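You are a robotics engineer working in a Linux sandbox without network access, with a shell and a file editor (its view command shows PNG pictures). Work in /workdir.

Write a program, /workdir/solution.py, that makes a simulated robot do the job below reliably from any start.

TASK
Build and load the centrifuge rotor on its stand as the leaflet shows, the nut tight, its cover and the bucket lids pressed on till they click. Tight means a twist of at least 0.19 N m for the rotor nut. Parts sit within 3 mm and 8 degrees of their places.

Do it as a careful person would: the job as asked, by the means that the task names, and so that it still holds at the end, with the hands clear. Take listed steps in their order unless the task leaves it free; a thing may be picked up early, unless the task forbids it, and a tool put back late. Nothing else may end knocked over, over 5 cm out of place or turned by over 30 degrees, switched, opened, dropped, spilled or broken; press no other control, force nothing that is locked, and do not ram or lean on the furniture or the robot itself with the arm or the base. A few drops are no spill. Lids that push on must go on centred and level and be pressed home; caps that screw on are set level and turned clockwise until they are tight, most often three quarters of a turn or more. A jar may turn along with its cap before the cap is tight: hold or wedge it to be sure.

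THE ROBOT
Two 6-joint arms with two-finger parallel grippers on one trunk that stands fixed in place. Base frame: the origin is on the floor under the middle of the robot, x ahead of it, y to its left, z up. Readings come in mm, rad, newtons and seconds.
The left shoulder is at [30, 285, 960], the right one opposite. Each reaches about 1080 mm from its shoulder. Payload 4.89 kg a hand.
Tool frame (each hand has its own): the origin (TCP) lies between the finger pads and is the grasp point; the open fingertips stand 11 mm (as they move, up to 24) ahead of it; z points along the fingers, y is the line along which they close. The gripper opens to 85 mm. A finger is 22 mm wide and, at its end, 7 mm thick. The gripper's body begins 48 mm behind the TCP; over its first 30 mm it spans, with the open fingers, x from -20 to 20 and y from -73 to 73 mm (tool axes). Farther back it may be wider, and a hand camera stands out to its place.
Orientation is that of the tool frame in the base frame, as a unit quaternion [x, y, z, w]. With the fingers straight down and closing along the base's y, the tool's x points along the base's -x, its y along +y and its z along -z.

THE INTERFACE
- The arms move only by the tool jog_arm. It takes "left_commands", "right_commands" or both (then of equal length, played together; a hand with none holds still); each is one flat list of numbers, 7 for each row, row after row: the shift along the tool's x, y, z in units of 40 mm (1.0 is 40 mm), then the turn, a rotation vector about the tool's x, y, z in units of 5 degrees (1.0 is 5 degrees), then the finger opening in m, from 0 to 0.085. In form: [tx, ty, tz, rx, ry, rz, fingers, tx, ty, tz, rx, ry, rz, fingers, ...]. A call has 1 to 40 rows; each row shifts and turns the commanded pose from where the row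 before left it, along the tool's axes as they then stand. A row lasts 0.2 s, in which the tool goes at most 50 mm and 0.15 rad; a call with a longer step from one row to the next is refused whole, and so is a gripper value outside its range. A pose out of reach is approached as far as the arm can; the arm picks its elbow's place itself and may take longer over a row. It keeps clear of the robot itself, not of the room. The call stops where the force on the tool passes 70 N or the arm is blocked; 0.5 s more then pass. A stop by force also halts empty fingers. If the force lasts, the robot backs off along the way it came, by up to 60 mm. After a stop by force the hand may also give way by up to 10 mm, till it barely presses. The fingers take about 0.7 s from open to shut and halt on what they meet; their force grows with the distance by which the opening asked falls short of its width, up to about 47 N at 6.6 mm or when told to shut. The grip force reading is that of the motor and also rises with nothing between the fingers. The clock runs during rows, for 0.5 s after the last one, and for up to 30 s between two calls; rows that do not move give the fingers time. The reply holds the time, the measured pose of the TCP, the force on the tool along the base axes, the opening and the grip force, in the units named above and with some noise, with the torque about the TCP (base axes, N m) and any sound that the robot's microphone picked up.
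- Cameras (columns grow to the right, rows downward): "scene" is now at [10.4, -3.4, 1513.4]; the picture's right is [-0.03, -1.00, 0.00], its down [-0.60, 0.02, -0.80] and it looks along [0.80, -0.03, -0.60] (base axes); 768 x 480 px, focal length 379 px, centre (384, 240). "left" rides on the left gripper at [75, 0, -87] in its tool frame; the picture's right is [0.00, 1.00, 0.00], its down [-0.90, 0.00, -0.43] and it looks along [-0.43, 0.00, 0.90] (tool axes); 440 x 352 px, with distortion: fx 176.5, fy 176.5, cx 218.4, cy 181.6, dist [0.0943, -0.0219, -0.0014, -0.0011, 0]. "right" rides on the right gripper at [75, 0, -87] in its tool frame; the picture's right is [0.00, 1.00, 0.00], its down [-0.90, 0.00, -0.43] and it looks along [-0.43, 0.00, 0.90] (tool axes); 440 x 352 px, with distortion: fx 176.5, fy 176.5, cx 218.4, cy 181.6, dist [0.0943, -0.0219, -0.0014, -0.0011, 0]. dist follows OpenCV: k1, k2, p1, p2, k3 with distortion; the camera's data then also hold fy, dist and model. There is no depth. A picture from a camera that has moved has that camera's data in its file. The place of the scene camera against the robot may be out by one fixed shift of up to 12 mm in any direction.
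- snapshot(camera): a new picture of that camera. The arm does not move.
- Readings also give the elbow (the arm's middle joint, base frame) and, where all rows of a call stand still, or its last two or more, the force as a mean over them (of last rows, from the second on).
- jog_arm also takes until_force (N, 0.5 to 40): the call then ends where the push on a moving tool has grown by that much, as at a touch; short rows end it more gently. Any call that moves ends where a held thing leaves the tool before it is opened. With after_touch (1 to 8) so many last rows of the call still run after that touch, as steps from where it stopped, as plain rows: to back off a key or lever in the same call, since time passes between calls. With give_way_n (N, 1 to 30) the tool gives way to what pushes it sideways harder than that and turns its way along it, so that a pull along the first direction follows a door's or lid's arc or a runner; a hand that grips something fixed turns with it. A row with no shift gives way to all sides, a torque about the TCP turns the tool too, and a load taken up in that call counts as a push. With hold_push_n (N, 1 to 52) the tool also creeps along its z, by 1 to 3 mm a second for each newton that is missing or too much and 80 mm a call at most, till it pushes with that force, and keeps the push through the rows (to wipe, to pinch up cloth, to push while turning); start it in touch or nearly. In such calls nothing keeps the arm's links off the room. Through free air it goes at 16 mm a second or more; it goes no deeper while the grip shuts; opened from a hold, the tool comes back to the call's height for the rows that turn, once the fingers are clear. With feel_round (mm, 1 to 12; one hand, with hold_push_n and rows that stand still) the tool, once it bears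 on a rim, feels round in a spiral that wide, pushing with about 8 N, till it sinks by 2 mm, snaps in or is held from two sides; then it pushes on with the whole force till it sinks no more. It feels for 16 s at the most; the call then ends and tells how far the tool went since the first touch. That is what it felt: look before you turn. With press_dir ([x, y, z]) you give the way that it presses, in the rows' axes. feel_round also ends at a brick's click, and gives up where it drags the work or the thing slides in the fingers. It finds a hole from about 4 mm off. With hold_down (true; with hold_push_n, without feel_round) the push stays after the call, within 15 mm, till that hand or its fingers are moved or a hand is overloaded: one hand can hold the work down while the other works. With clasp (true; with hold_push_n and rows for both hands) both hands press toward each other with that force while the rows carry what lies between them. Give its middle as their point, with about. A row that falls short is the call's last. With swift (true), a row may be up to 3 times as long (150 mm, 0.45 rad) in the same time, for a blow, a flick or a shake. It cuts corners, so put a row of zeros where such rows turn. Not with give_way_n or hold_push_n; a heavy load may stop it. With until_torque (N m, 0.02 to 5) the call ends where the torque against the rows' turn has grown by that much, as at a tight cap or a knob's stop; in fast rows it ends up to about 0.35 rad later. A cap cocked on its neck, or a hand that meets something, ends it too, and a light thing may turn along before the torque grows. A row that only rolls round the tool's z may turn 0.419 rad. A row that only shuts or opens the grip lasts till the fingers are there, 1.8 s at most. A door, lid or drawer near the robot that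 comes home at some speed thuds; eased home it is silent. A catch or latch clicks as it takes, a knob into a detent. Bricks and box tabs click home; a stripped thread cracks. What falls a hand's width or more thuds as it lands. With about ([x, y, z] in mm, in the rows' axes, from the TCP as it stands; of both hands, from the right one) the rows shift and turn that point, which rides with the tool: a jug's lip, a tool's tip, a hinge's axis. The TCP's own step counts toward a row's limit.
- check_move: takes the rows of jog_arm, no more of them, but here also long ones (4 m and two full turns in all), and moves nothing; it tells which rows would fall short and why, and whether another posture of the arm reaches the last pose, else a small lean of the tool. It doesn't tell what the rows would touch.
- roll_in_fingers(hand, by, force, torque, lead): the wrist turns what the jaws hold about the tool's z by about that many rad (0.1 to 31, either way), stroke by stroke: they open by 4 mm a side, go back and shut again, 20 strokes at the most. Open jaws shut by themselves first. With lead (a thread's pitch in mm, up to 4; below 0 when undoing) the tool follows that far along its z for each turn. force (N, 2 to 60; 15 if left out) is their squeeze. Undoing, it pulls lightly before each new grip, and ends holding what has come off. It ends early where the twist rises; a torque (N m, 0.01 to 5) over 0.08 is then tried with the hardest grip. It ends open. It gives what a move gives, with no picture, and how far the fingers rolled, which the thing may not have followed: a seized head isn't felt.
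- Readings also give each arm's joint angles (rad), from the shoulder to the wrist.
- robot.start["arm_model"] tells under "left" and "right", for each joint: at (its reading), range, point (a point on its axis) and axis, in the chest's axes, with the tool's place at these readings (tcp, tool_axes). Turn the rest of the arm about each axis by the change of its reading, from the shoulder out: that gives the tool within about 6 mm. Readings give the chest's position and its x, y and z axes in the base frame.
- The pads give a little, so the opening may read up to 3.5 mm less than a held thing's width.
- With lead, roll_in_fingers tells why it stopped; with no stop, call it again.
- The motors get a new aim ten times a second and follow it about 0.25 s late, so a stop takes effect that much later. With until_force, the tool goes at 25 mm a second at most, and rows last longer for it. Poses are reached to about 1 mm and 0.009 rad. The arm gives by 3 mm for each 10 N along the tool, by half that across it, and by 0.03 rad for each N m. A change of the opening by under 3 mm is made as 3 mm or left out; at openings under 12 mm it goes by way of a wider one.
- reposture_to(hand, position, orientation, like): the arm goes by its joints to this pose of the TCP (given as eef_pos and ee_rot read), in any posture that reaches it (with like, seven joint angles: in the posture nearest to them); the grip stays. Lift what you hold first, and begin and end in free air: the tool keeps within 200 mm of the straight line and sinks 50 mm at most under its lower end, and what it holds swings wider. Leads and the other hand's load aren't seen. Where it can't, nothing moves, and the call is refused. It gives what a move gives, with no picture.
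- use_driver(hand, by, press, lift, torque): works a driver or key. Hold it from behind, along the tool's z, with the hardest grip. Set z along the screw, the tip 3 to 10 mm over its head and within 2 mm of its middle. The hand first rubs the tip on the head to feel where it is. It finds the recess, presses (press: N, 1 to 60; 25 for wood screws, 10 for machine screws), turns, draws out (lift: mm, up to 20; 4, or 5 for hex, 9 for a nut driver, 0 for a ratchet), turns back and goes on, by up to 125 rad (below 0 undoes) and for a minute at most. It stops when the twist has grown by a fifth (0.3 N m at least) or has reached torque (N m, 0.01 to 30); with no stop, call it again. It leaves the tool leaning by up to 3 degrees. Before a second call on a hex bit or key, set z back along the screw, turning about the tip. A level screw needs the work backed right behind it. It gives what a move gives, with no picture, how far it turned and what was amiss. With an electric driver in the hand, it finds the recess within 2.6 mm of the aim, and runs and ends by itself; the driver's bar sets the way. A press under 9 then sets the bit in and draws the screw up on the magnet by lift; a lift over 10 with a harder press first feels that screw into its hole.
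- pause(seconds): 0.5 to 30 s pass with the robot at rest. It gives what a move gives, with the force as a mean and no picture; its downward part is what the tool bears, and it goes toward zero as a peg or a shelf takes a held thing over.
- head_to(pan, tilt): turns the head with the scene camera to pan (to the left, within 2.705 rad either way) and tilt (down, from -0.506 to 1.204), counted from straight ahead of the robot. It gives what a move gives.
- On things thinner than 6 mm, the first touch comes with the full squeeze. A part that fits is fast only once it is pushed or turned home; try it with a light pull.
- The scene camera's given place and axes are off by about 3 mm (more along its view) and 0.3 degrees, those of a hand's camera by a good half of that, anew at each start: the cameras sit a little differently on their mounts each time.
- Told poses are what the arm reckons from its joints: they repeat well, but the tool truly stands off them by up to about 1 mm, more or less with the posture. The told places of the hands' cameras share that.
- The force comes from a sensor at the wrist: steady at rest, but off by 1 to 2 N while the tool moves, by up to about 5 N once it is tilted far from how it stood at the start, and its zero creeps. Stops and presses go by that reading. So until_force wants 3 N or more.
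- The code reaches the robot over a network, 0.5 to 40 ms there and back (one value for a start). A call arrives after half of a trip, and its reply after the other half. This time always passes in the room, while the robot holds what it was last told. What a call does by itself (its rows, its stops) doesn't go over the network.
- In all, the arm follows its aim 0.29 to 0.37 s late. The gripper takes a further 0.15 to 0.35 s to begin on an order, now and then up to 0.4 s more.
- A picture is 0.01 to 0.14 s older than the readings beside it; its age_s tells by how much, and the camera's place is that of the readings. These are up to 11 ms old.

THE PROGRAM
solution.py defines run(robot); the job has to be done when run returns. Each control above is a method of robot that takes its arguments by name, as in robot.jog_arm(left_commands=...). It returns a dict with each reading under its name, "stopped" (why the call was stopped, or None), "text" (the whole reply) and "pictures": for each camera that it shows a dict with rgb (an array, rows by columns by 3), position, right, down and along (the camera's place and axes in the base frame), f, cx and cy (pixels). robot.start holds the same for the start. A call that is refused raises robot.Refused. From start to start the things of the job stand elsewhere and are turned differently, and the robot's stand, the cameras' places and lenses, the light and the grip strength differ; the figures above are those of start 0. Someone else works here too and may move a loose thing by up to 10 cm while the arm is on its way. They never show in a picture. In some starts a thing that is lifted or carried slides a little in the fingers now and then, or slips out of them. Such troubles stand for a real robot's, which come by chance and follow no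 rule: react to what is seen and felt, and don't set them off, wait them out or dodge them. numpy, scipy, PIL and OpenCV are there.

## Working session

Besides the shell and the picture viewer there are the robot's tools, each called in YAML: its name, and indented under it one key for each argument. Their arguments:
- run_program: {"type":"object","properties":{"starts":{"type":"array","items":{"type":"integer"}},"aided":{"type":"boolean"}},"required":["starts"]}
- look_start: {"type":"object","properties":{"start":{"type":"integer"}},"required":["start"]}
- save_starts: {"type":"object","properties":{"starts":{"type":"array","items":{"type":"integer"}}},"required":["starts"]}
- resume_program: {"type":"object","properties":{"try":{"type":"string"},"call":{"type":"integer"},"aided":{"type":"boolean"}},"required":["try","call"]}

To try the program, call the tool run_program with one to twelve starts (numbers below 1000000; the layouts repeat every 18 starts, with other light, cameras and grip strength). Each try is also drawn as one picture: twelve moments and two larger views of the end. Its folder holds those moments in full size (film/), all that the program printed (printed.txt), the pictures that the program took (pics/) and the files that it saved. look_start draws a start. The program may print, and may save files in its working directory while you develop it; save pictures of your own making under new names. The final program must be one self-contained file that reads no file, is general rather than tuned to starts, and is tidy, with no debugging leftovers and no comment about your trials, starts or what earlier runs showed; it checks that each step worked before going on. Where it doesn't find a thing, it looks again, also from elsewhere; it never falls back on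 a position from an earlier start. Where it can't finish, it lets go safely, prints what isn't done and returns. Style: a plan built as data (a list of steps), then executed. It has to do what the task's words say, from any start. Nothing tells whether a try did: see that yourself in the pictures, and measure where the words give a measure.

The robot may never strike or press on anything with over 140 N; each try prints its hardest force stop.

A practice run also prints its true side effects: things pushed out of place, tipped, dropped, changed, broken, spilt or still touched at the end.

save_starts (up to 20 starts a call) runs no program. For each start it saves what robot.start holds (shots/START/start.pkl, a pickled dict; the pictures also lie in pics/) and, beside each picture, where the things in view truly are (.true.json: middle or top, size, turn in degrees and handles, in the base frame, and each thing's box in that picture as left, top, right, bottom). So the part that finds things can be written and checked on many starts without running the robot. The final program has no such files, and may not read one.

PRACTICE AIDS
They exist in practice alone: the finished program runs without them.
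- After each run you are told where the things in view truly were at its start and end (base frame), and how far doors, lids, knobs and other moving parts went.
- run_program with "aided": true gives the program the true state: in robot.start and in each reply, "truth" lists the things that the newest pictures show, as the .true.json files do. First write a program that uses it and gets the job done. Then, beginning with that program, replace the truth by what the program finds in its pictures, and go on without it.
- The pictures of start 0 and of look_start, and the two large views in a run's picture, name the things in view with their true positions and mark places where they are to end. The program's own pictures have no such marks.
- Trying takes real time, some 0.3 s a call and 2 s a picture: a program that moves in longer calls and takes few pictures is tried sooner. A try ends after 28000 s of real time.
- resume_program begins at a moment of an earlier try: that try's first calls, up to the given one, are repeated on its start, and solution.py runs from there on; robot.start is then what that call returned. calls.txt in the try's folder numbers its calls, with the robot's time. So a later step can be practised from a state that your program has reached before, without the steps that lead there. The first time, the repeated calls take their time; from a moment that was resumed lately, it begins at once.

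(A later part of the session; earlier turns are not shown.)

```bash
cd /workdir && cat src/10_geometry.py src/20_parts.py src/40_hand.py
```

```text
import copy
import itertools
import math
import re
from collections import Counter
from contextlib import contextmanager, suppress
from dataclasses import dataclass, replace
from functools import lru_cache

import cv2
import numpy as np
from scipy.ndimage import map_coordinates
from scipy.spatial import ConvexHull
from scipy.spatial.transform import Rotation

# ------------------------------------------------------------------ geometry
# Lengths are in mm and angles in degrees. A pose is a 4 x 4 matrix.

UP = np.array([0.0, 0.0, 1.0])


def pose(at=(0, 0, 0), turn=(0, 0, 0)):
    """The pose with its origin at `at`, turned by the rotation vector `turn`."""
    m = np.eye(4)
    m[:3, :3] = cv2.Rodrigues(np.radians(np.asarray(turn, float)))[0]
    m[:3, 3] = at
    return m


def upright(at, yaw=0.0):
    return pose(at, (0, 0, yaw))


def spun(m, by):
    """The pose, turned about its own z axis."""
    return m @ pose(turn=(0, 0, by))


def inverse(m):
    out = np.eye(4)
    out[:3, :3] = m[:3, :3].T
    out[:3, 3] = -m[:3, :3].T @ m[:3, 3]
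    return out


def apply(m, points):
    return np.asarray(points, float) @ m[:3, :3].T + m[:3, 3]


def shifted(m, by):
    out = m.copy()
    out[:3, 3] += by
    return out


def turn_between(a, b):
    """The rotation vector, in a's axes, that turns pose a into pose b."""
    return Rotation.from_matrix(a[:3, :3].T @ b[:3, :3]).as_rotvec(degrees=True)


def yaw_of(m):
    return math.degrees(math.atan2(m[1, 0], m[0, 0]))


def tilt_of(m):
    return math.degrees(math.acos(np.clip(m[2, 2], -1, 1)))


def is_standing(m):
    return tilt_of(m) <= 3


def is_leaning(m):
    return 3 < tilt_of(m) < 60


def wrap(angle, period=360.0):
    return (angle + period / 2) % period - period / 2


def norm(v):
    return float(np.linalg.norm(v))


def circle(radius, z, n=48):
    a = np.arange(n) * 2 * np.pi / n
    return np.stack([radius * np.cos(a), radius * np.sin(a), np.full(n, float(z))], -1)


def lathe(*profile):
    """Corners of a round convex body, from (radius, height) pairs."""
    return np.vstack([circle(r, z) for r, z in profile])


def block(xs, ys, zs):
    return np.array([[x, y, z] for x in xs for y in ys for z in zs], float)


def subdivide(ring, longest=6.0):
    """The closed line through these corners, with no piece longer than `longest`."""
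    sides = np.roll(ring, -1, 0) - ring
    pieces = np.ceil(np.linalg.norm(sides, axis=1) / longest).clip(1).astype(int)
    which = np.repeat(np.arange(len(ring)), pieces)
    share = (np.arange(len(which)) - (np.cumsum(pieces) - pieces)[which]) / pieces[which]
    return ring[which] + sides[which] * share[:, None]


class Solid:
    """A convex body. `tone` names the colour channel in which its outline shows."""

    def __init__(self, corners, tone=None):
        self.corners = np.asarray(corners, float)
        self.tone = tone
        hull = ConvexHull(self.corners)
        self.planes = np.unique(hull.equations.round(4), axis=0)
        self.faces = self.corners[hull.simplices]

    def crosses(self, eye, points, grow, reach=1.0):
        """Whether the sight lines to the points, `reach` times as long, pass through the body."""
        start = self.planes[:, :3] @ eye + self.planes[:, 3] - grow
        rate = (points - eye) @ self.planes[:, :3].T
        rate[np.abs(rate) < 1e-9] = 1e-9
        t = -start / rate
        enter = np.where(rate < 0, t, 0).max(-1)
        leave = np.where(rate > 0, t, np.inf).min(-1)
        return enter < np.minimum(leave, reach)


class Shape:
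    """Convex solids, with closed lines on them as (corners, tone).

    A crease has that tone within it, a band has it above.
    """

    def __init__(self, solids, creases=(), bands=()):
        self.solids, self.creases, self.bands = list(solids), list(creases), list(bands)
        self.corners = np.vstack([s.corners for s in self.solids])
        points = np.vstack([subdivide(face) for solid in self.solids for face in solid.faces])
        self.surface = points[np.unique(np.rint(points / 6), axis=0, return_index=True)[1]]


def posts_at(at, posts):
    """Obstacles are upright posts, as rows of x, y, top and radius. This moves them to a pose."""
    posts = np.array(posts, float)
    return np.column_stack([apply(at, posts[:, :3]), posts[:, 3]])


def posts_under(points):
    """Thin posts that reach up to these points."""
    points = points[np.argsort(-points[:, 2])]
    tops = points[np.unique(np.rint(points[:, :2] / 8), axis=0, return_index=True)[1]]
    return np.column_stack([tops, np.full(len(tops), 5)])


def distances(points, posts):
    """How far each point lies beside, and how far above, each post."""
    apart = points[:, None] - posts[:, :3]
    return np.hypot(apart[..., 0], apart[..., 1]) - posts[:, 3], apart[..., 2]


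def clearance(points, posts):
    return float(np.maximum(*distances(points, posts)).min(initial=math.inf))


def rise_over(points, posts, gap):
    """How far the points have to rise, or may sink, to pass over the posts with this gap."""
    beside, above = distances(points, posts)
    return float(np.where(beside < gap, gap - above, -math.inf).max())


# --------------------------------------------------------------------- parts
# A part's frame has its origin in the middle of its foot and z along its axis.

def trunnion(y0, y1):
    return np.vstack([circle(3.5, y, 16)[:, [0, 2, 1]] + [0, 0, PIN_HEIGHT] for y in (y0, y1)])


def fork_arm(side, quarter):
    """One arm of a rotor fork, as the solids before and behind its notch."""
    ys = (side * 23.5, side * 31.5)
    turn = upright((0, 0, 0), 90 * quarter)
    pieces = [block((31.5, 59), ys, (0, 22)),
              block((59, 72), ys, (0, 10)),
              np.vstack([block((70.5, 82), ys, (5, 18)), block((73, 77), ys, (0, 22))])]
    return [Solid(apply(turn, piece)) for piece in pieces]


def fork_top(side, quarter):
    y0, y1 = sorted((side * 23.5, side * 31.5))
    return apply(upright((0, 0, 0), 90 * quarter), [[31.5, y0, 22], [58.5, y0, 22], [58.5, y1, 22], [31.5, y1, 22]])


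def square(half, z):
    return np.array([[half, half, z], [-half, half, z], [-half, -half, z], [half, -half, z]], float)


PIN_HEIGHT = 56.4
FORK_ARMS = [(side, quarter) for side in (-1, 1) for quarter in range(4)]

STAND = Shape(
    [Solid(np.vstack([square(80.1, 0), square(80.1, 8), square(79.1, 9)]), "dark"),
     Solid(lathe((22.2, 9), (22.2, 15))), Solid(lathe((14.2, 9), (14.2, 66))),
     Solid(block((-7, 7), (-7, 7), (66, 80))), Solid(lathe((4, 66), (4, 113), (3, 114)), "any")],
    [(circle(22.2, 15.2), "light"), (circle(14.2, 66), "any")])
ROTOR = Shape(
    [Solid(block((-31.5, 31.5), (-31.5, 31.5), (0, 22))), Solid(lathe((18, 22), (18, 31), (17, 32)))]
    + [solid for arm in FORK_ARMS for solid in fork_arm(*arm)],
    [(circle(4.6, 32), "dark"), (circle(17.5, 31.8), "any"), (square(31.5, 22), "any")]
    + [(fork_top(*arm), "any") for arm in FORK_ARMS])
WASHER = Shape([Solid(lathe((15.5, 0), (16, 1), (16, 5), (15.2, 6)), "yellow")])
NUT = Shape([Solid(lathe((15, 0), (15, 13)), "any"), Solid(lathe((11.2, 13), (11.2, 20), (10.4, 21)), "any")],
            [(circle(4.2, 21), "dark"), (circle(4.2, 0), "dark")]
            + [(circle(*rim), "any") for rim in ((11, 20.6), (11.4, 13.1), (14.8, 13), (14.6, 0))])
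COVER = Shape([Solid(lathe((14.5, 0), (14.5, 11.5), (13, 13)), "red")], [(circle(11.9, 0), "dark")])
BUCKET = Shape(
    [Solid(lathe((20.5, 0), (22, 2), (22.4, 67.8)), "dark"), Solid(lathe((20.2, 67.8), (20.2, 77), (19.5, 78)), "dark"),
     Solid(trunnion(22, 31)), Solid(trunnion(-22, -31))],
    [(circle(18.8, 78), "dark")])
BUCKET_MOUTH = Shape([Solid(lathe((20.2, 68), (20.2, 78)))], [(circle(18.2, 78), "dark")])
PINS = Shape([Solid(lathe((22.4, 0), (22.4, 67.8))), Solid(lathe((20.2, 67.8), (20.2, 78))),
              Solid(trunnion(22, 31), "any"), Solid(trunnion(-22, -31), "any")])
SLEEVE = Shape([Solid(lathe((16.4, 0), (17.4, 1.5), (17.4, 38)), "yellow"),
                Solid(lathe((20.3, 38), (20.3, 46.5)), "yellow")],
               [(circle(14.6, 46.5), "dark"), (circle(14.6, 0), "dark")])
TUBE_CAP = Solid(lathe((14.7, 92), (14.7, 104), (13.8, 105)), "green")
TUBE = Shape([Solid(lathe((5.5, 0), (13.8, 16), (13.8, 92))), TUBE_CAP])
BARE_TUBE = Shape([Solid(lathe((4.6, 0), (12.8, 16), (12.8, 79.5)), "brown"),
                   Solid(lathe((13.8, 79.5), (13.8, 92))), TUBE_CAP])
LID = Shape([Solid(lathe((24, 0), (24, 47), (23.5, 47.7)), "any")],
            [(circle(23.8, 47.5), "blue"), (circle(21, 0), "any")],
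            [(circle(24, 5.7), "light")] * 3)  # only the band tells a lid's ends apart, so it counts threefold


STAND_POSTS = [(0, 0, 7, 80), (0, 0, 15, 22), (0, 0, 66, 14.5), (0, 0, 80, 10), (0, 0, 114, 4)] + [
    (*corner, 8) for corner in subdivide(square(73, 7), 10)]
ROTOR_POSTS = [(0, 0, 22, 31.5), (0, 0, 32, 18)] + [
    (*apply(upright((0, 0, 0), 90 * quarter), (along, side * 27.5, 22)), 4.5)
    for side, quarter in FORK_ARMS for along in range(20, 81, 6)]
# The leaflet leans back behind the stand.
LEAFLET_POSTS = [(220 + back, aside, 1.4 * back + 10, 20) for back in range(10, 190, 25) for aside in range(-330, 331, 30)]
# Where a fallen part may rest by the stand: the height, and how near to and how far from the spindle.
STAND_LEVELS = ((0, 72, 135), (9, 25, 80), (88, 20, 85))
RACK_POSTS = [(0, 0, 38, 38)]
FORK_RADIUS = 66.0
PITCH = 1.25  # of the spindle's thread
CARRY_GAP = 15.0  # between a hand, with what it holds, and all that it passes
HOVER = 14.0  # over the entry to its seat, where a part is lined up


@dataclass(frozen=True, eq=False)
class Kind:
    name: str
    shape: Shape
    posts: list         # the room that it takes up
    count: int
    mark: tuple         # round mark on top that gives it away: tone, inner and outer radius, radius around
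    colour: tuple       # tone and least value of that tone on the mark
    patch: tuple        # that gives it away when it lies on its side: least value of that tone, radius, height
    width: float        # between the finger pads
    grip_height: float  # of the fingertips over its foot
    leans: tuple        # that the tool may have
    lift: float         # how far straight up it may have to go, before it can be carried off
    seat: float         # height of its foot over the stand's foot, when fitted
    entry: float        # how far above that it begins to go in
    tilts: tuple = ()   # at which it comes to rest when it has fallen over
    onto: str = None    # the part in a fork that it has to meet
    period: float = 0   # turn after which it looks the same; 0 if it is round
    raised: float = 0   # height of its foot over the bench, if it stands in a rack
    short: float = -4   # how far above its seat the hand stops lowering it
    enough: float = 9   # how near to its seat it has to get before it is let go

    @property
    def height(self):
        return self.shape.corners[:, 2].max()

    @property
    def bare(self):
        """Its shape as seen in the open. Of a tube in a rack or a sleeve only the cap is sure to show."""
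        return BARE_TUBE if self.shape is TUBE else self.shape

    @property
    def seated(self):
        """Its shape as seen on the stand. A bucket's sides do not show against the stand's plate."""
        return BUCKET_MOUTH if self.shape is BUCKET else self.shape

    def middle(self, at):
        return apply(at, UP * self.height / 2)

    def resting(self, ground, tilt, yaw=0.0):
        """Its pose with its middle over a place on the ground, and its top tilted toward `yaw`."""
        at = pose(turn=(0, tilt, 0)) @ pose(UP * -self.height / 2)
        return upright(ground - UP * apply(at, self.shape.corners)[:, 2].min(), yaw) @ at


STEEP, LEANING = (0, 3, 6, 10, 14, 18), (8, 12, 16, 20, 24, 28, 32, 36, 40)
KINDS = {kind.name: kind for kind in (
    Kind("rotor", ROTOR, ROTOR_POSTS, 1, ("dark", 0, 4.6, 10), ("dark", -0.65), None,
         width=63, grip_height=3, leans=STEEP, lift=45, seat=66, entry=48, period=90, enough=11),
    Kind("washer", WASHER, [(0, 0, 6, 16)], 1, ("yellow", 6, 15, 22), ("yellow", 0.04), None,
         width=32, grip_height=1, leans=STEEP, lift=45, seat=98, entry=16),
    Kind("nut", NUT, [(0, 0, 21, 15)], 1, ("dark", 0, 4.2, 9), ("dark", -0.65), (-0.95, 18, 10),
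         width=30, grip_height=2.5, leans=(0,), lift=45, seat=104.3, entry=8, tilts=(90, 121), enough=10.5),
    Kind("cover", COVER, [(0, 0, 13, 14.5)], 1, ("red", 0, 14, 20), ("red", 0.2), (0.1, 15, 6.5),
         width=29, grip_height=2, leans=STEEP, lift=45, seat=118, entry=7.5, tilts=(90,), enough=5.5),
    Kind("bucket", BUCKET, [(0, 0, 78, 22.5), (0, 27, 60, 4.5), (0, -27, 60, 4.5)], 4,
         ("dark", 0, 18, 27), ("dark", -0.3), (-0.52, 42, 39),
         width=44.8, grip_height=61.8, leans=LEANING, lift=85, seat=22, entry=66, tilts=(90,),
         period=180, short=6.5, enough=10.5),
    Kind("sleeve", SLEEVE, [(0, 0, 46.5, 20.3)], 4, ("yellow", 15, 20, 27), ("yellow", 0.25), (0.15, 30, 23),
         width=40.6, grip_height=33, leans=LEANING, lift=60, seat=62, entry=38, tilts=(86,),
         onto="bucket", short=6, enough=16),
    Kind("tube", TUBE, [(0, 0, 105, 14.7)], 4, ("green", 0, 14, 20), ("green", 0.1), (0.1, 15, 100),
         width=29.4, grip_height=88, leans=LEANING, lift=112, seat=27, entry=81, tilts=(89,), onto="sleeve", raised=4),
    Kind("lid", LID, [(0, 0, 47.7, 24)], 4, ("blue", 0, 23, 31), ("blue", 0.05), (0.03, 33, 24),
         width=48, grip_height=20, leans=LEANING, lift=60, seat=90, entry=42, tilts=(90,), onto="sleeve"),
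)}


def fingertip(opening):
    """How far the fingertips stand ahead of the TCP at this opening."""
    return -32.5 + math.sqrt(56.5 ** 2 - (opening / 2 - 6.5) ** 2)


@lru_cache(maxsize=None)
def gripper(opening):
    """The gripper with its camera, in the tool's frame and a little oversize."""
    half, tip = opening / 2, fingertip(opening)
    solids = [Solid(block((-22, 22), (-38, 38), (-90, -48))), Solid(lathe((38, -150), (38, -62))),
              Solid(block((30, 100), (-20, 20), (-135, -90)))]
    for s in (-1, 1):
        solids += [Solid(block((-11, 11), (s * half, s * (half + 8)), (tip, tip - 38))),
                   Solid(np.vstack([block((-8, 8), (s * half, s * (half + 11)), (tip - 10,)),
                                    block((-8, 8), (s * half, s * (half + 15)), (tip - 38,))])),
                   Solid(np.vstack([block((-19, 19), (s * (half + 2), s * (half + 16)), (tip - 36,)),
                                    block((-19, 19), (s * (half + 2), s * (half + 30)), (tip - 52,)),
                                    block((-19, 19), (s * 12, s * max(half + 30, 52)), (-75,))]))]
    return Shape(solids)


FINGERTIPS = Shape(
    [Solid(block((-10.5, 8.5), (s * 42.6, s * 51.1), (10.6, -25.5)), "dark") for s in (-1, 1)]
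    + [Solid(np.vstack([block((-3.6, 9.7), (s * 44.6, s * 53.7), (-3, -25.5)),
                        block((-3.6, 9.7), (s * 44.6, s * 51), (0.9,))]), "dark") for s in (-1, 1)])


# ---------------------------------------------------------------------- arms

FINGERS_DOWN = pose(turn=(0, 180, 0))
CAMERA_IN_TOOL = np.array([75.0, 0.0, -87.0])
OPEN = 85.0
WRIST_RADIUS = 65.0


class Trouble(Exception):
    """Something did not go as it should."""


def tool_pose(at, heading, lean):
    """Fingers down and leaning toward `heading`, closing along a level line."""
    return upright(at, heading) @ pose(turn=(0, -lean, 0)) @ FINGERS_DOWN


def heading_of(tool):
    return math.degrees(math.atan2(-tool[0, 1], tool[1, 1]))


def lean_of(tool):
    return 180 - tilt_of(tool)


def viewpoint(target, distance, heading, lean, off_axis=10.0):
    """The tool pose whose camera sees the target, `off_axis` degrees further from the fingers."""
    tool = tool_pose((0, 0, 0), heading, lean)
    a = math.radians(25.4 - off_axis)
    return shifted(tool, target - apply(tool, CAMERA_IN_TOOL + distance * np.array([-math.sin(a), 0, math.cos(a)])))


def between(a, b, step, turn):
    """Tool poses from a (left out) to b along a straight line. The heading never swings through the rear."""
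    shift, swing = b[:3, 3] - a[:3, 3], heading_of(b) - heading_of(a)
    rest = turn_between(upright((0, 0, 0), swing) @ a, b)
    n = max(1, math.ceil(norm(shift) / step), math.ceil((abs(swing) + norm(rest)) / turn))
    return [upright(a[:3, 3] + shift * k / n, swing * k / n) @ shifted(a, -a[:3, 3]) @ pose(turn=rest * k / n)
            for k in range(1, n + 1)]


class Hand:
    """One arm with its gripper and camera. Moves are reckoned from the measured pose."""

    def __init__(self, robot, side, clicks):
        self.robot, self.side, self.clicks = robot, side, clicks
        self.mirror = np.array([1, 1 if side == "left" else -1, 1])
        self.shoulder = np.add(robot.start["chest position"], robot.start["arm_model"][side]["point"][0])
        self.home = tool_pose(self.shoulder + self.mirror * [390, 30, 290], 0, 0)
        self.read(robot.start)
        self.mount = inverse(self.pose) @ View(robot.start["pictures"][side]).pose
        self.asked = min(self.opening, OPEN)
        self.load = None

    def read(self, reply):
        self.pose = pose(reply[self.side + "_eef_pos"], Rotation.from_quat(reply[self.side + "_ee_rot"]).as_rotvec(True))
        self.opening = reply[self.side + "_opening"]
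        self.force = np.array(reply[self.side + "_wrist_force"])
        self.stopped = reply["stopped"]

    def call(self, control, **arguments):
        reply = getattr(self.robot, control)(**arguments)
        self.read(reply)
        for line in reply["text"].splitlines():
            self.clicks += re.findall(r"snap|pop", line) if line.startswith("heard") else []

    @property
    def place(self):
        return self.pose[:3, 3]

    @property
    def parked(self):
        return norm(self.place - self.home[:3, 3]) < 20

    @property
    def holds(self):
        return self.load and self.opening > self.load.hold.width / 2 and "left the tool" not in (self.stopped or "")

    def posture(self, tool):
        """What the arm has to spare at a pose (mm of stretch, or degrees of a joint), and where its wrist joints are."""
        x, z = tool[:3, 0] * self.mirror, tool[:3, 2] * self.mirror
        wrist = (tool[:3, 3] - self.shoulder) * self.mirror - 242 * z
        out = math.sqrt(max(wrist[0] ** 2 + wrist[1] ** 2 - 134 ** 2, 1.0))
        pan = pose(turn=(0, 0, math.degrees(math.atan2(wrist[1], wrist[0]) + math.atan2(134, out))))[:3, :3]
        x, z = x @ pan, z @ pan
        bend, pitch = math.degrees(math.acos(np.clip(-z[1], -1, 1))), math.atan2(-z[0], -z[2])
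        link = 100 * np.array([-math.cos(pitch), 0, math.sin(pitch)])
        stretch = math.hypot(out + link[0], wrist[2] + link[2])
        x = (pose(turn=(-bend, 0, 0)) @ pose(turn=(0, -math.degrees(pitch), 0)))[:3, :3] @ x
        roll = math.degrees(math.atan2(x[2], -x[0]))
        joints = self.shoulder + self.mirror * (wrist + np.array([0 * link, link, link + [0, 134, 0]]) @ pan.T)
        return min(816.5 - stretch, stretch - 300, 170 - abs(roll), 70 - abs(bend - 90)), joints

    def slack(self, tool):
        return self.posture(tool)[0]

    def within_reach(self, tool):
        """The pose, drawn in toward the shoulder as far as the arm needs it."""
        inward = (self.shoulder - tool[:3, 3]) * [1, 1, 0]
        choices = (shifted(tool, inward / norm(inward) * by) for by in range(0, 150, 2))
        return next((choice for choice in choices if self.slack(choice) >= 3), tool)

    def bearing(self, place):
        return math.degrees(math.atan2(*(place - self.shoulder)[1::-1]))

    def jog(self, poses, still=2, **options):
        """One row to each pose, then rows at rest. Tells whether all of them ran."""
        rows, last = [], self.pose
        for tool in list(poses) + [None] * still:
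            tool = last if tool is None else tool
            rows.append([*(inverse(last) @ tool)[:3, 3] / 40, *turn_between(last, tool) / 5, self.asked / 1000])
            last = tool
        for first in range(0, len(rows), 40):
            flat = [float(v) for row in rows[first:first + 40] for v in row]
            self.call("jog_arm", **{self.side + "_commands": flat}, **options)
            if self.load and not self.holds:
                raise Trouble("it has slipped out of the fingers")
            if self.stopped:
                return False
        return True

    def move(self, *waypoints, step=35.0, turn=6.0, still=2, **options):
        poses = [self.pose]
        for waypoint in waypoints:
            poses += between(poses[-1], waypoint, step, turn)
        return self.jog(poses[1:], still, **options)

    def rise(self, by, step=8.0):
        self.move(self.within_reach(shifted(self.pose, UP * by)), step=step)

    def trim(self, goal):
        """Takes out what the arm is left off its goal in free air."""
        for _ in range(2):
            if norm(goal[:3, 3] - self.place) > 0.8 or norm(turn_between(self.pose, goal)) > 0.5:
                self.move(goal, step=5)

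    def push_down(self, force, poses=(), rows=10):
        self.jog(poses, rows, hold_push_n=force, press_dir=[float(v) for v in -self.pose[2, :3]])

    def set_fingers(self, opening):
        self.asked = float(np.clip(opening, 0, OPEN))
        self.jog([], still=1)

    def close_on(self, hold, leeway=3):
        """Shuts the fingers, and opens them again unless they meet something of the right width."""
        self.set_fingers(0)
        if abs(self.opening - hold.width + 0.5) > leeway:
            self.set_fingers(hold.opening)
        return not self.asked

    def look(self):
        view = View(self.robot.snapshot(camera=self.side)["pictures"][self.side])
        view.pose = self.pose @ self.mount
        view.tool = self.pose
        return view.without([(gripper(round(self.opening)), self.pose)])
```

```bash
cd /workdir && ls runs/063_start130/pics/*.png | xargs -n1 basename | tr '\n' ' '; echo; ls runs/063_start132/pics/*.png | xargs -n1 basename | tr '\n' ' '; echo; grep -n pause runs/063_start130/calls.txt runs/063_start132/calls.txt; cat runs/063_start130/pics/005_*.json | head -30
```

```text
000_left.png 000_right.png 000_scene.png 005_scene.png 008_right.png 010_right.png 013_right.png 016_right.png 019_right.png 024_left.png 026_left.png 029_left.png 032_left.png 035_left.png 038_left.png 041_left.png 044_left.png 049_right.png 052_right.png 056_left.png 060_right.png 064_left.png 073_left.png 075_left.png 084_left.png 087_left.png 093_left.png 096_left.png 102_left.png 105_left.png 111_left.png 114_left.png 118_left.png 127_left.png 129_left.png 131_left.png 138_left.png 142_left.png 144_left.png 146_left.png 149_left.png 151_left.png 157_left.png 164_left.png 166_left.png 173_left.png 179_left.png 186_left.png 188_left.png 192_left.png 204_left.png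 207_right.png 209_right.png 218_right.png 221_right.png 223_right.png 229_right.png 231_right.png 238_right.png 240_right.png 242_right.png 248_right.png 251_right.png 257_right.png 259_right.png 261_right.png 269_right.png 271_right.png 273_right.png 275_right.png 281_right.png 284_right.png 290_right.png 292_right.png 294_right.png 300_right.png 303_right.png 309_right.png 311_right.png 317_right.png 319_right.png 326_right.png 328_right.png 334_right.png 336_right.png 343_right.png 345_right.png 352_right.png 354_right.png 362_right.png 364_right.png 370_right.png 372_right.png 379_right.png 382_left.png 388_left.png 390_left.png 399_left.png 401_left.png 407_left.png 409_left.png 416_left.png 418_left.png 424_left.png 427_left.png 436_left.png 438_left.png 444_left.png 446_left.png 453_left.png 456_left.png 462_left.png 464_left.png 478_left.png 480_left.png 488_left.png 490_left.png 506_left.png 509_right.png 516_right.png 518_right.png 532_right.png 534_right.png 540_right.png 542_right.png 557_right.png 
000_left.png 000_right.png 000_scene.png 005_scene.png 008_right.png 010_right.png 013_right.png 016_right.png 019_right.png 024_left.png 026_left.png 029_left.png 032_left.png 035_left.png 038_left.png 041_left.png 048_left.png 051_left.png 058_left.png 061_left.png 068_left.png 070_left.png 078_left.png 080_left.png 088_left.png 091_left.png 095_left.png 104_left.png 106_left.png 114_left.png 116_left.png 120_left.png 132_left.png 136_right.png 138_right.png 145_right.png 147_right.png 156_right.png 158_right.png 160_right.png 166_right.png 169_right.png 175_right.png 177_right.png 180_right.png 187_right.png 189_right.png 196_right.png 198_right.png 200_right.png 206_right.png 208_right.png 215_right.png 217_right.png 223_right.png 225_right.png 232_right.png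 234_right.png 241_right.png 243_right.png 250_right.png 252_right.png 259_right.png 261_right.png 268_right.png 270_right.png 277_right.png 279_right.png 287_right.png 290_left.png 296_left.png 298_left.png 307_left.png 309_left.png 315_left.png 319_left.png 321_left.png 324_left.png 326_left.png 334_left.png 336_left.png 345_left.png 347_left.png 353_left.png 355_left.png 364_left.png 367_left.png 375_left.png 377_left.png 383_left.png 385_left.png 394_left.png 396_left.png 411_left.png 414_left.png 421_left.png 423_left.png 426_left.png 442_left.png 445_right.png 451_right.png 453_right.png 472_right.png 474_right.png 480_right.png 482_right.png 497_right.png 
runs/063_start130/calls.txt:110:110 426.9 s pause
runs/063_start130/calls.txt:180:180 594.9 s pause
runs/063_start132/calls.txt:279:279 730.5 s pause
{"position": [12.3, 0.1, 1518.0], "right": [0.0015, -1.0, 0.0], "down": [-0.5649, -0.0008, -0.8251], "along": [0.8251, 0.0012, -0.5649], "f": 292.0, "cx": 384.0, "cy": 240.0, "age_s": 0.048}
```

View /workdir/runs/063_start130/film.png

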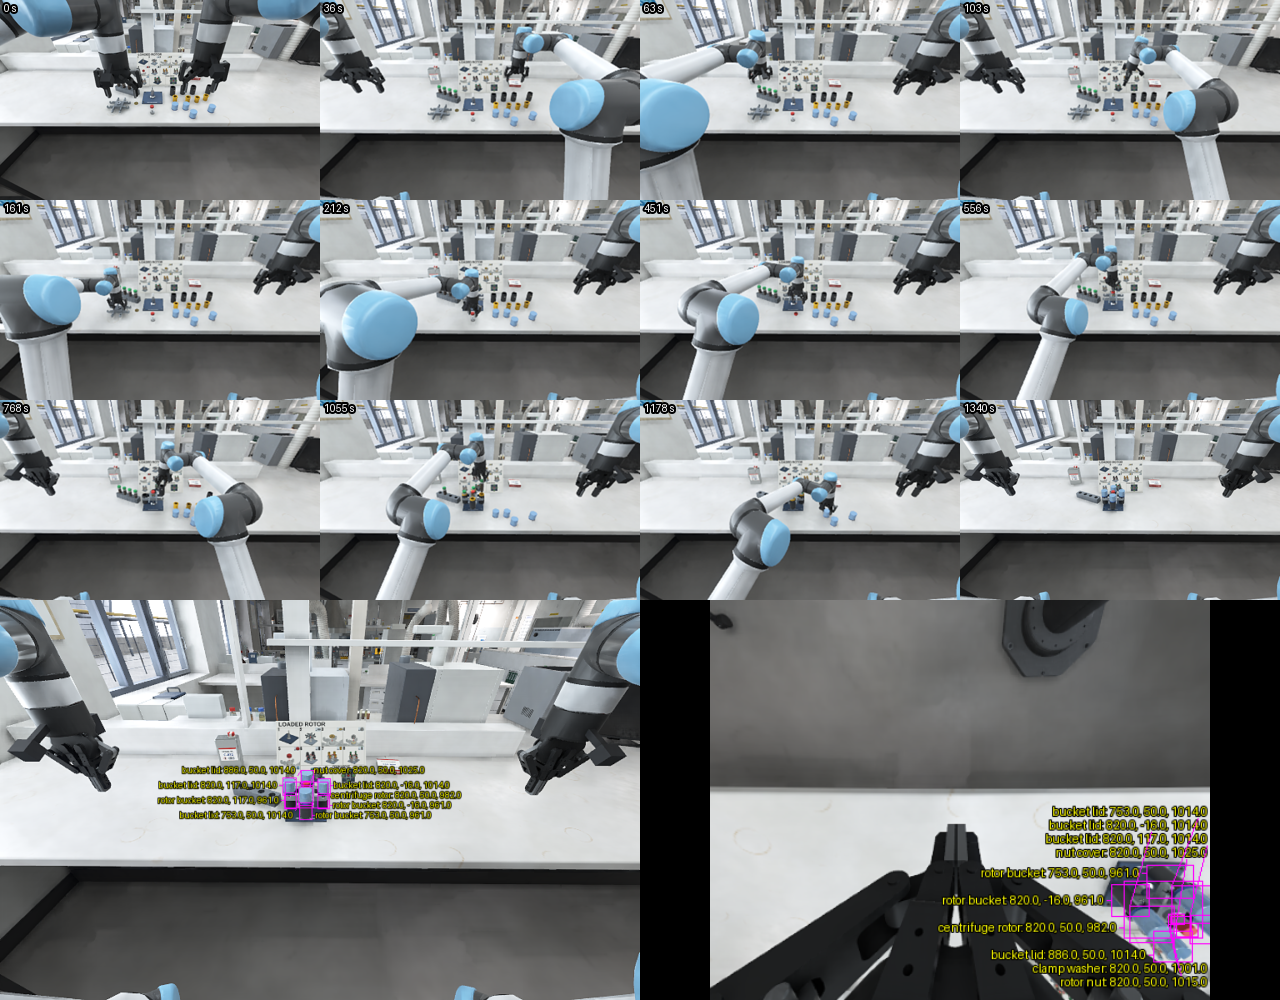

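```bash
cd /workdir && python3 - <<'EOF'
import cv2,numpy as np,glob
def sheet(run,nums,out,cols=5):
    ims=[]
    for n in nums:
        f=glob.glob('runs/%s/pics/%03d_*.png'%(run,n))[0]
        im=cv2.resize(cv2.imread(f),(300,240)); cv2.putText(im,str(n),(4,18),0,0.6,(0,0,255),2); ims.append(im)
    while len(ims)%cols: ims.append(ims[0]*0)
    cv2.imwrite(out,np.vstack([np.hstack(ims[i:i+cols]) for i in range(0,len(ims),cols)]))
sheet('063_start130',[207,209,218,221,223,229,231,238,240,242,248,251,257,259,261,269,271,273,275,281],'tmp/a.png')
sheet('063_start132',[307,309,315,319,321,324,326,334,336,345],'tmp/b.png')
EOF
sed -n 170,250p runs/063_start130/calls.txt | tr '\n' ';'
```

```text
170 570.5 s jog_arm;171 577.4 s jog_arm;172 577.4 s snapshot;173 584.8 s jog_arm;174 584.8 s snapshot;175 586.3 s jog_arm;176 589.0 s jog_arm;177 590.9 s jog_arm;178 592.2 s jog_arm;179 593.4 s jog_arm;180 594.9 s pause;181 600.2 s jog_arm;182 600.2 s snapshot;183 619.9 s jog_arm;184 619.9 s snapshot;185 628.8 s jog_arm;186 628.8 s snapshot;187 633.8 s jog_arm;188 636.5 s jog_arm;189 638.6 s jog_arm;190 639.9 s jog_arm;191 641.4 s jog_arm;192 641.4 s snapshot;193 645.7 s jog_arm;194 645.7 s snapshot;195 647.3 s jog_arm;196 654.1 s jog_arm;197 655.2 s jog_arm;198 656.9 s jog_arm;199 659.0 s jog_arm;200 659.0 s snapshot;201 664.7 s jog_arm;202 664.7 s snapshot;203 673.2 s jog_arm;204 673.2 s snapshot;205 678.8 s jog_arm;206 681.4 s jog_arm;207 683.6 s jog_arm;208 684.8 s jog_arm;209 686.3 s jog_arm;210 686.3 s snapshot;211 691.9 s jog_arm;212 691.9 s snapshot;213 693.5 s jog_arm;214 700.4 s jog_arm;215 701.4 s jog_arm;216 702.7 s jog_arm;217 704.8 s jog_arm;218 704.8 s snapshot;219 711.2 s jog_arm;220 711.2 s snapshot;221 718.8 s jog_arm;222 718.8 s snapshot;223 723.2 s jog_arm;224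 725.9 s jog_arm;225 727.5 s jog_arm;226 729.2 s jog_arm;227 731.1 s jog_arm;228 735.6 s jog_arm;229 735.6 s snapshot;230 743.4 s jog_arm;231 743.4 s snapshot;232 747.6 s jog_arm;233 747.6 s snapshot;234 753.8 s jog_arm;235 753.8 s snapshot;236 755.9 s jog_arm;237 758.6 s jog_arm;238 760.8 s jog_arm;239 762.0 s jog_arm;240 763.5 s jog_arm;241 763.5 s snapshot;242 768.2 s jog_arm;243 768.2 s snapshot;244 769.8 s jog_arm;245 776.6 s jog_arm;246 777.7 s jog_arm;247 779.0 s jog_arm;248 781.1 s jog_arm;249 781.1 s snapshot;250 786.7 s jog_arm;
```

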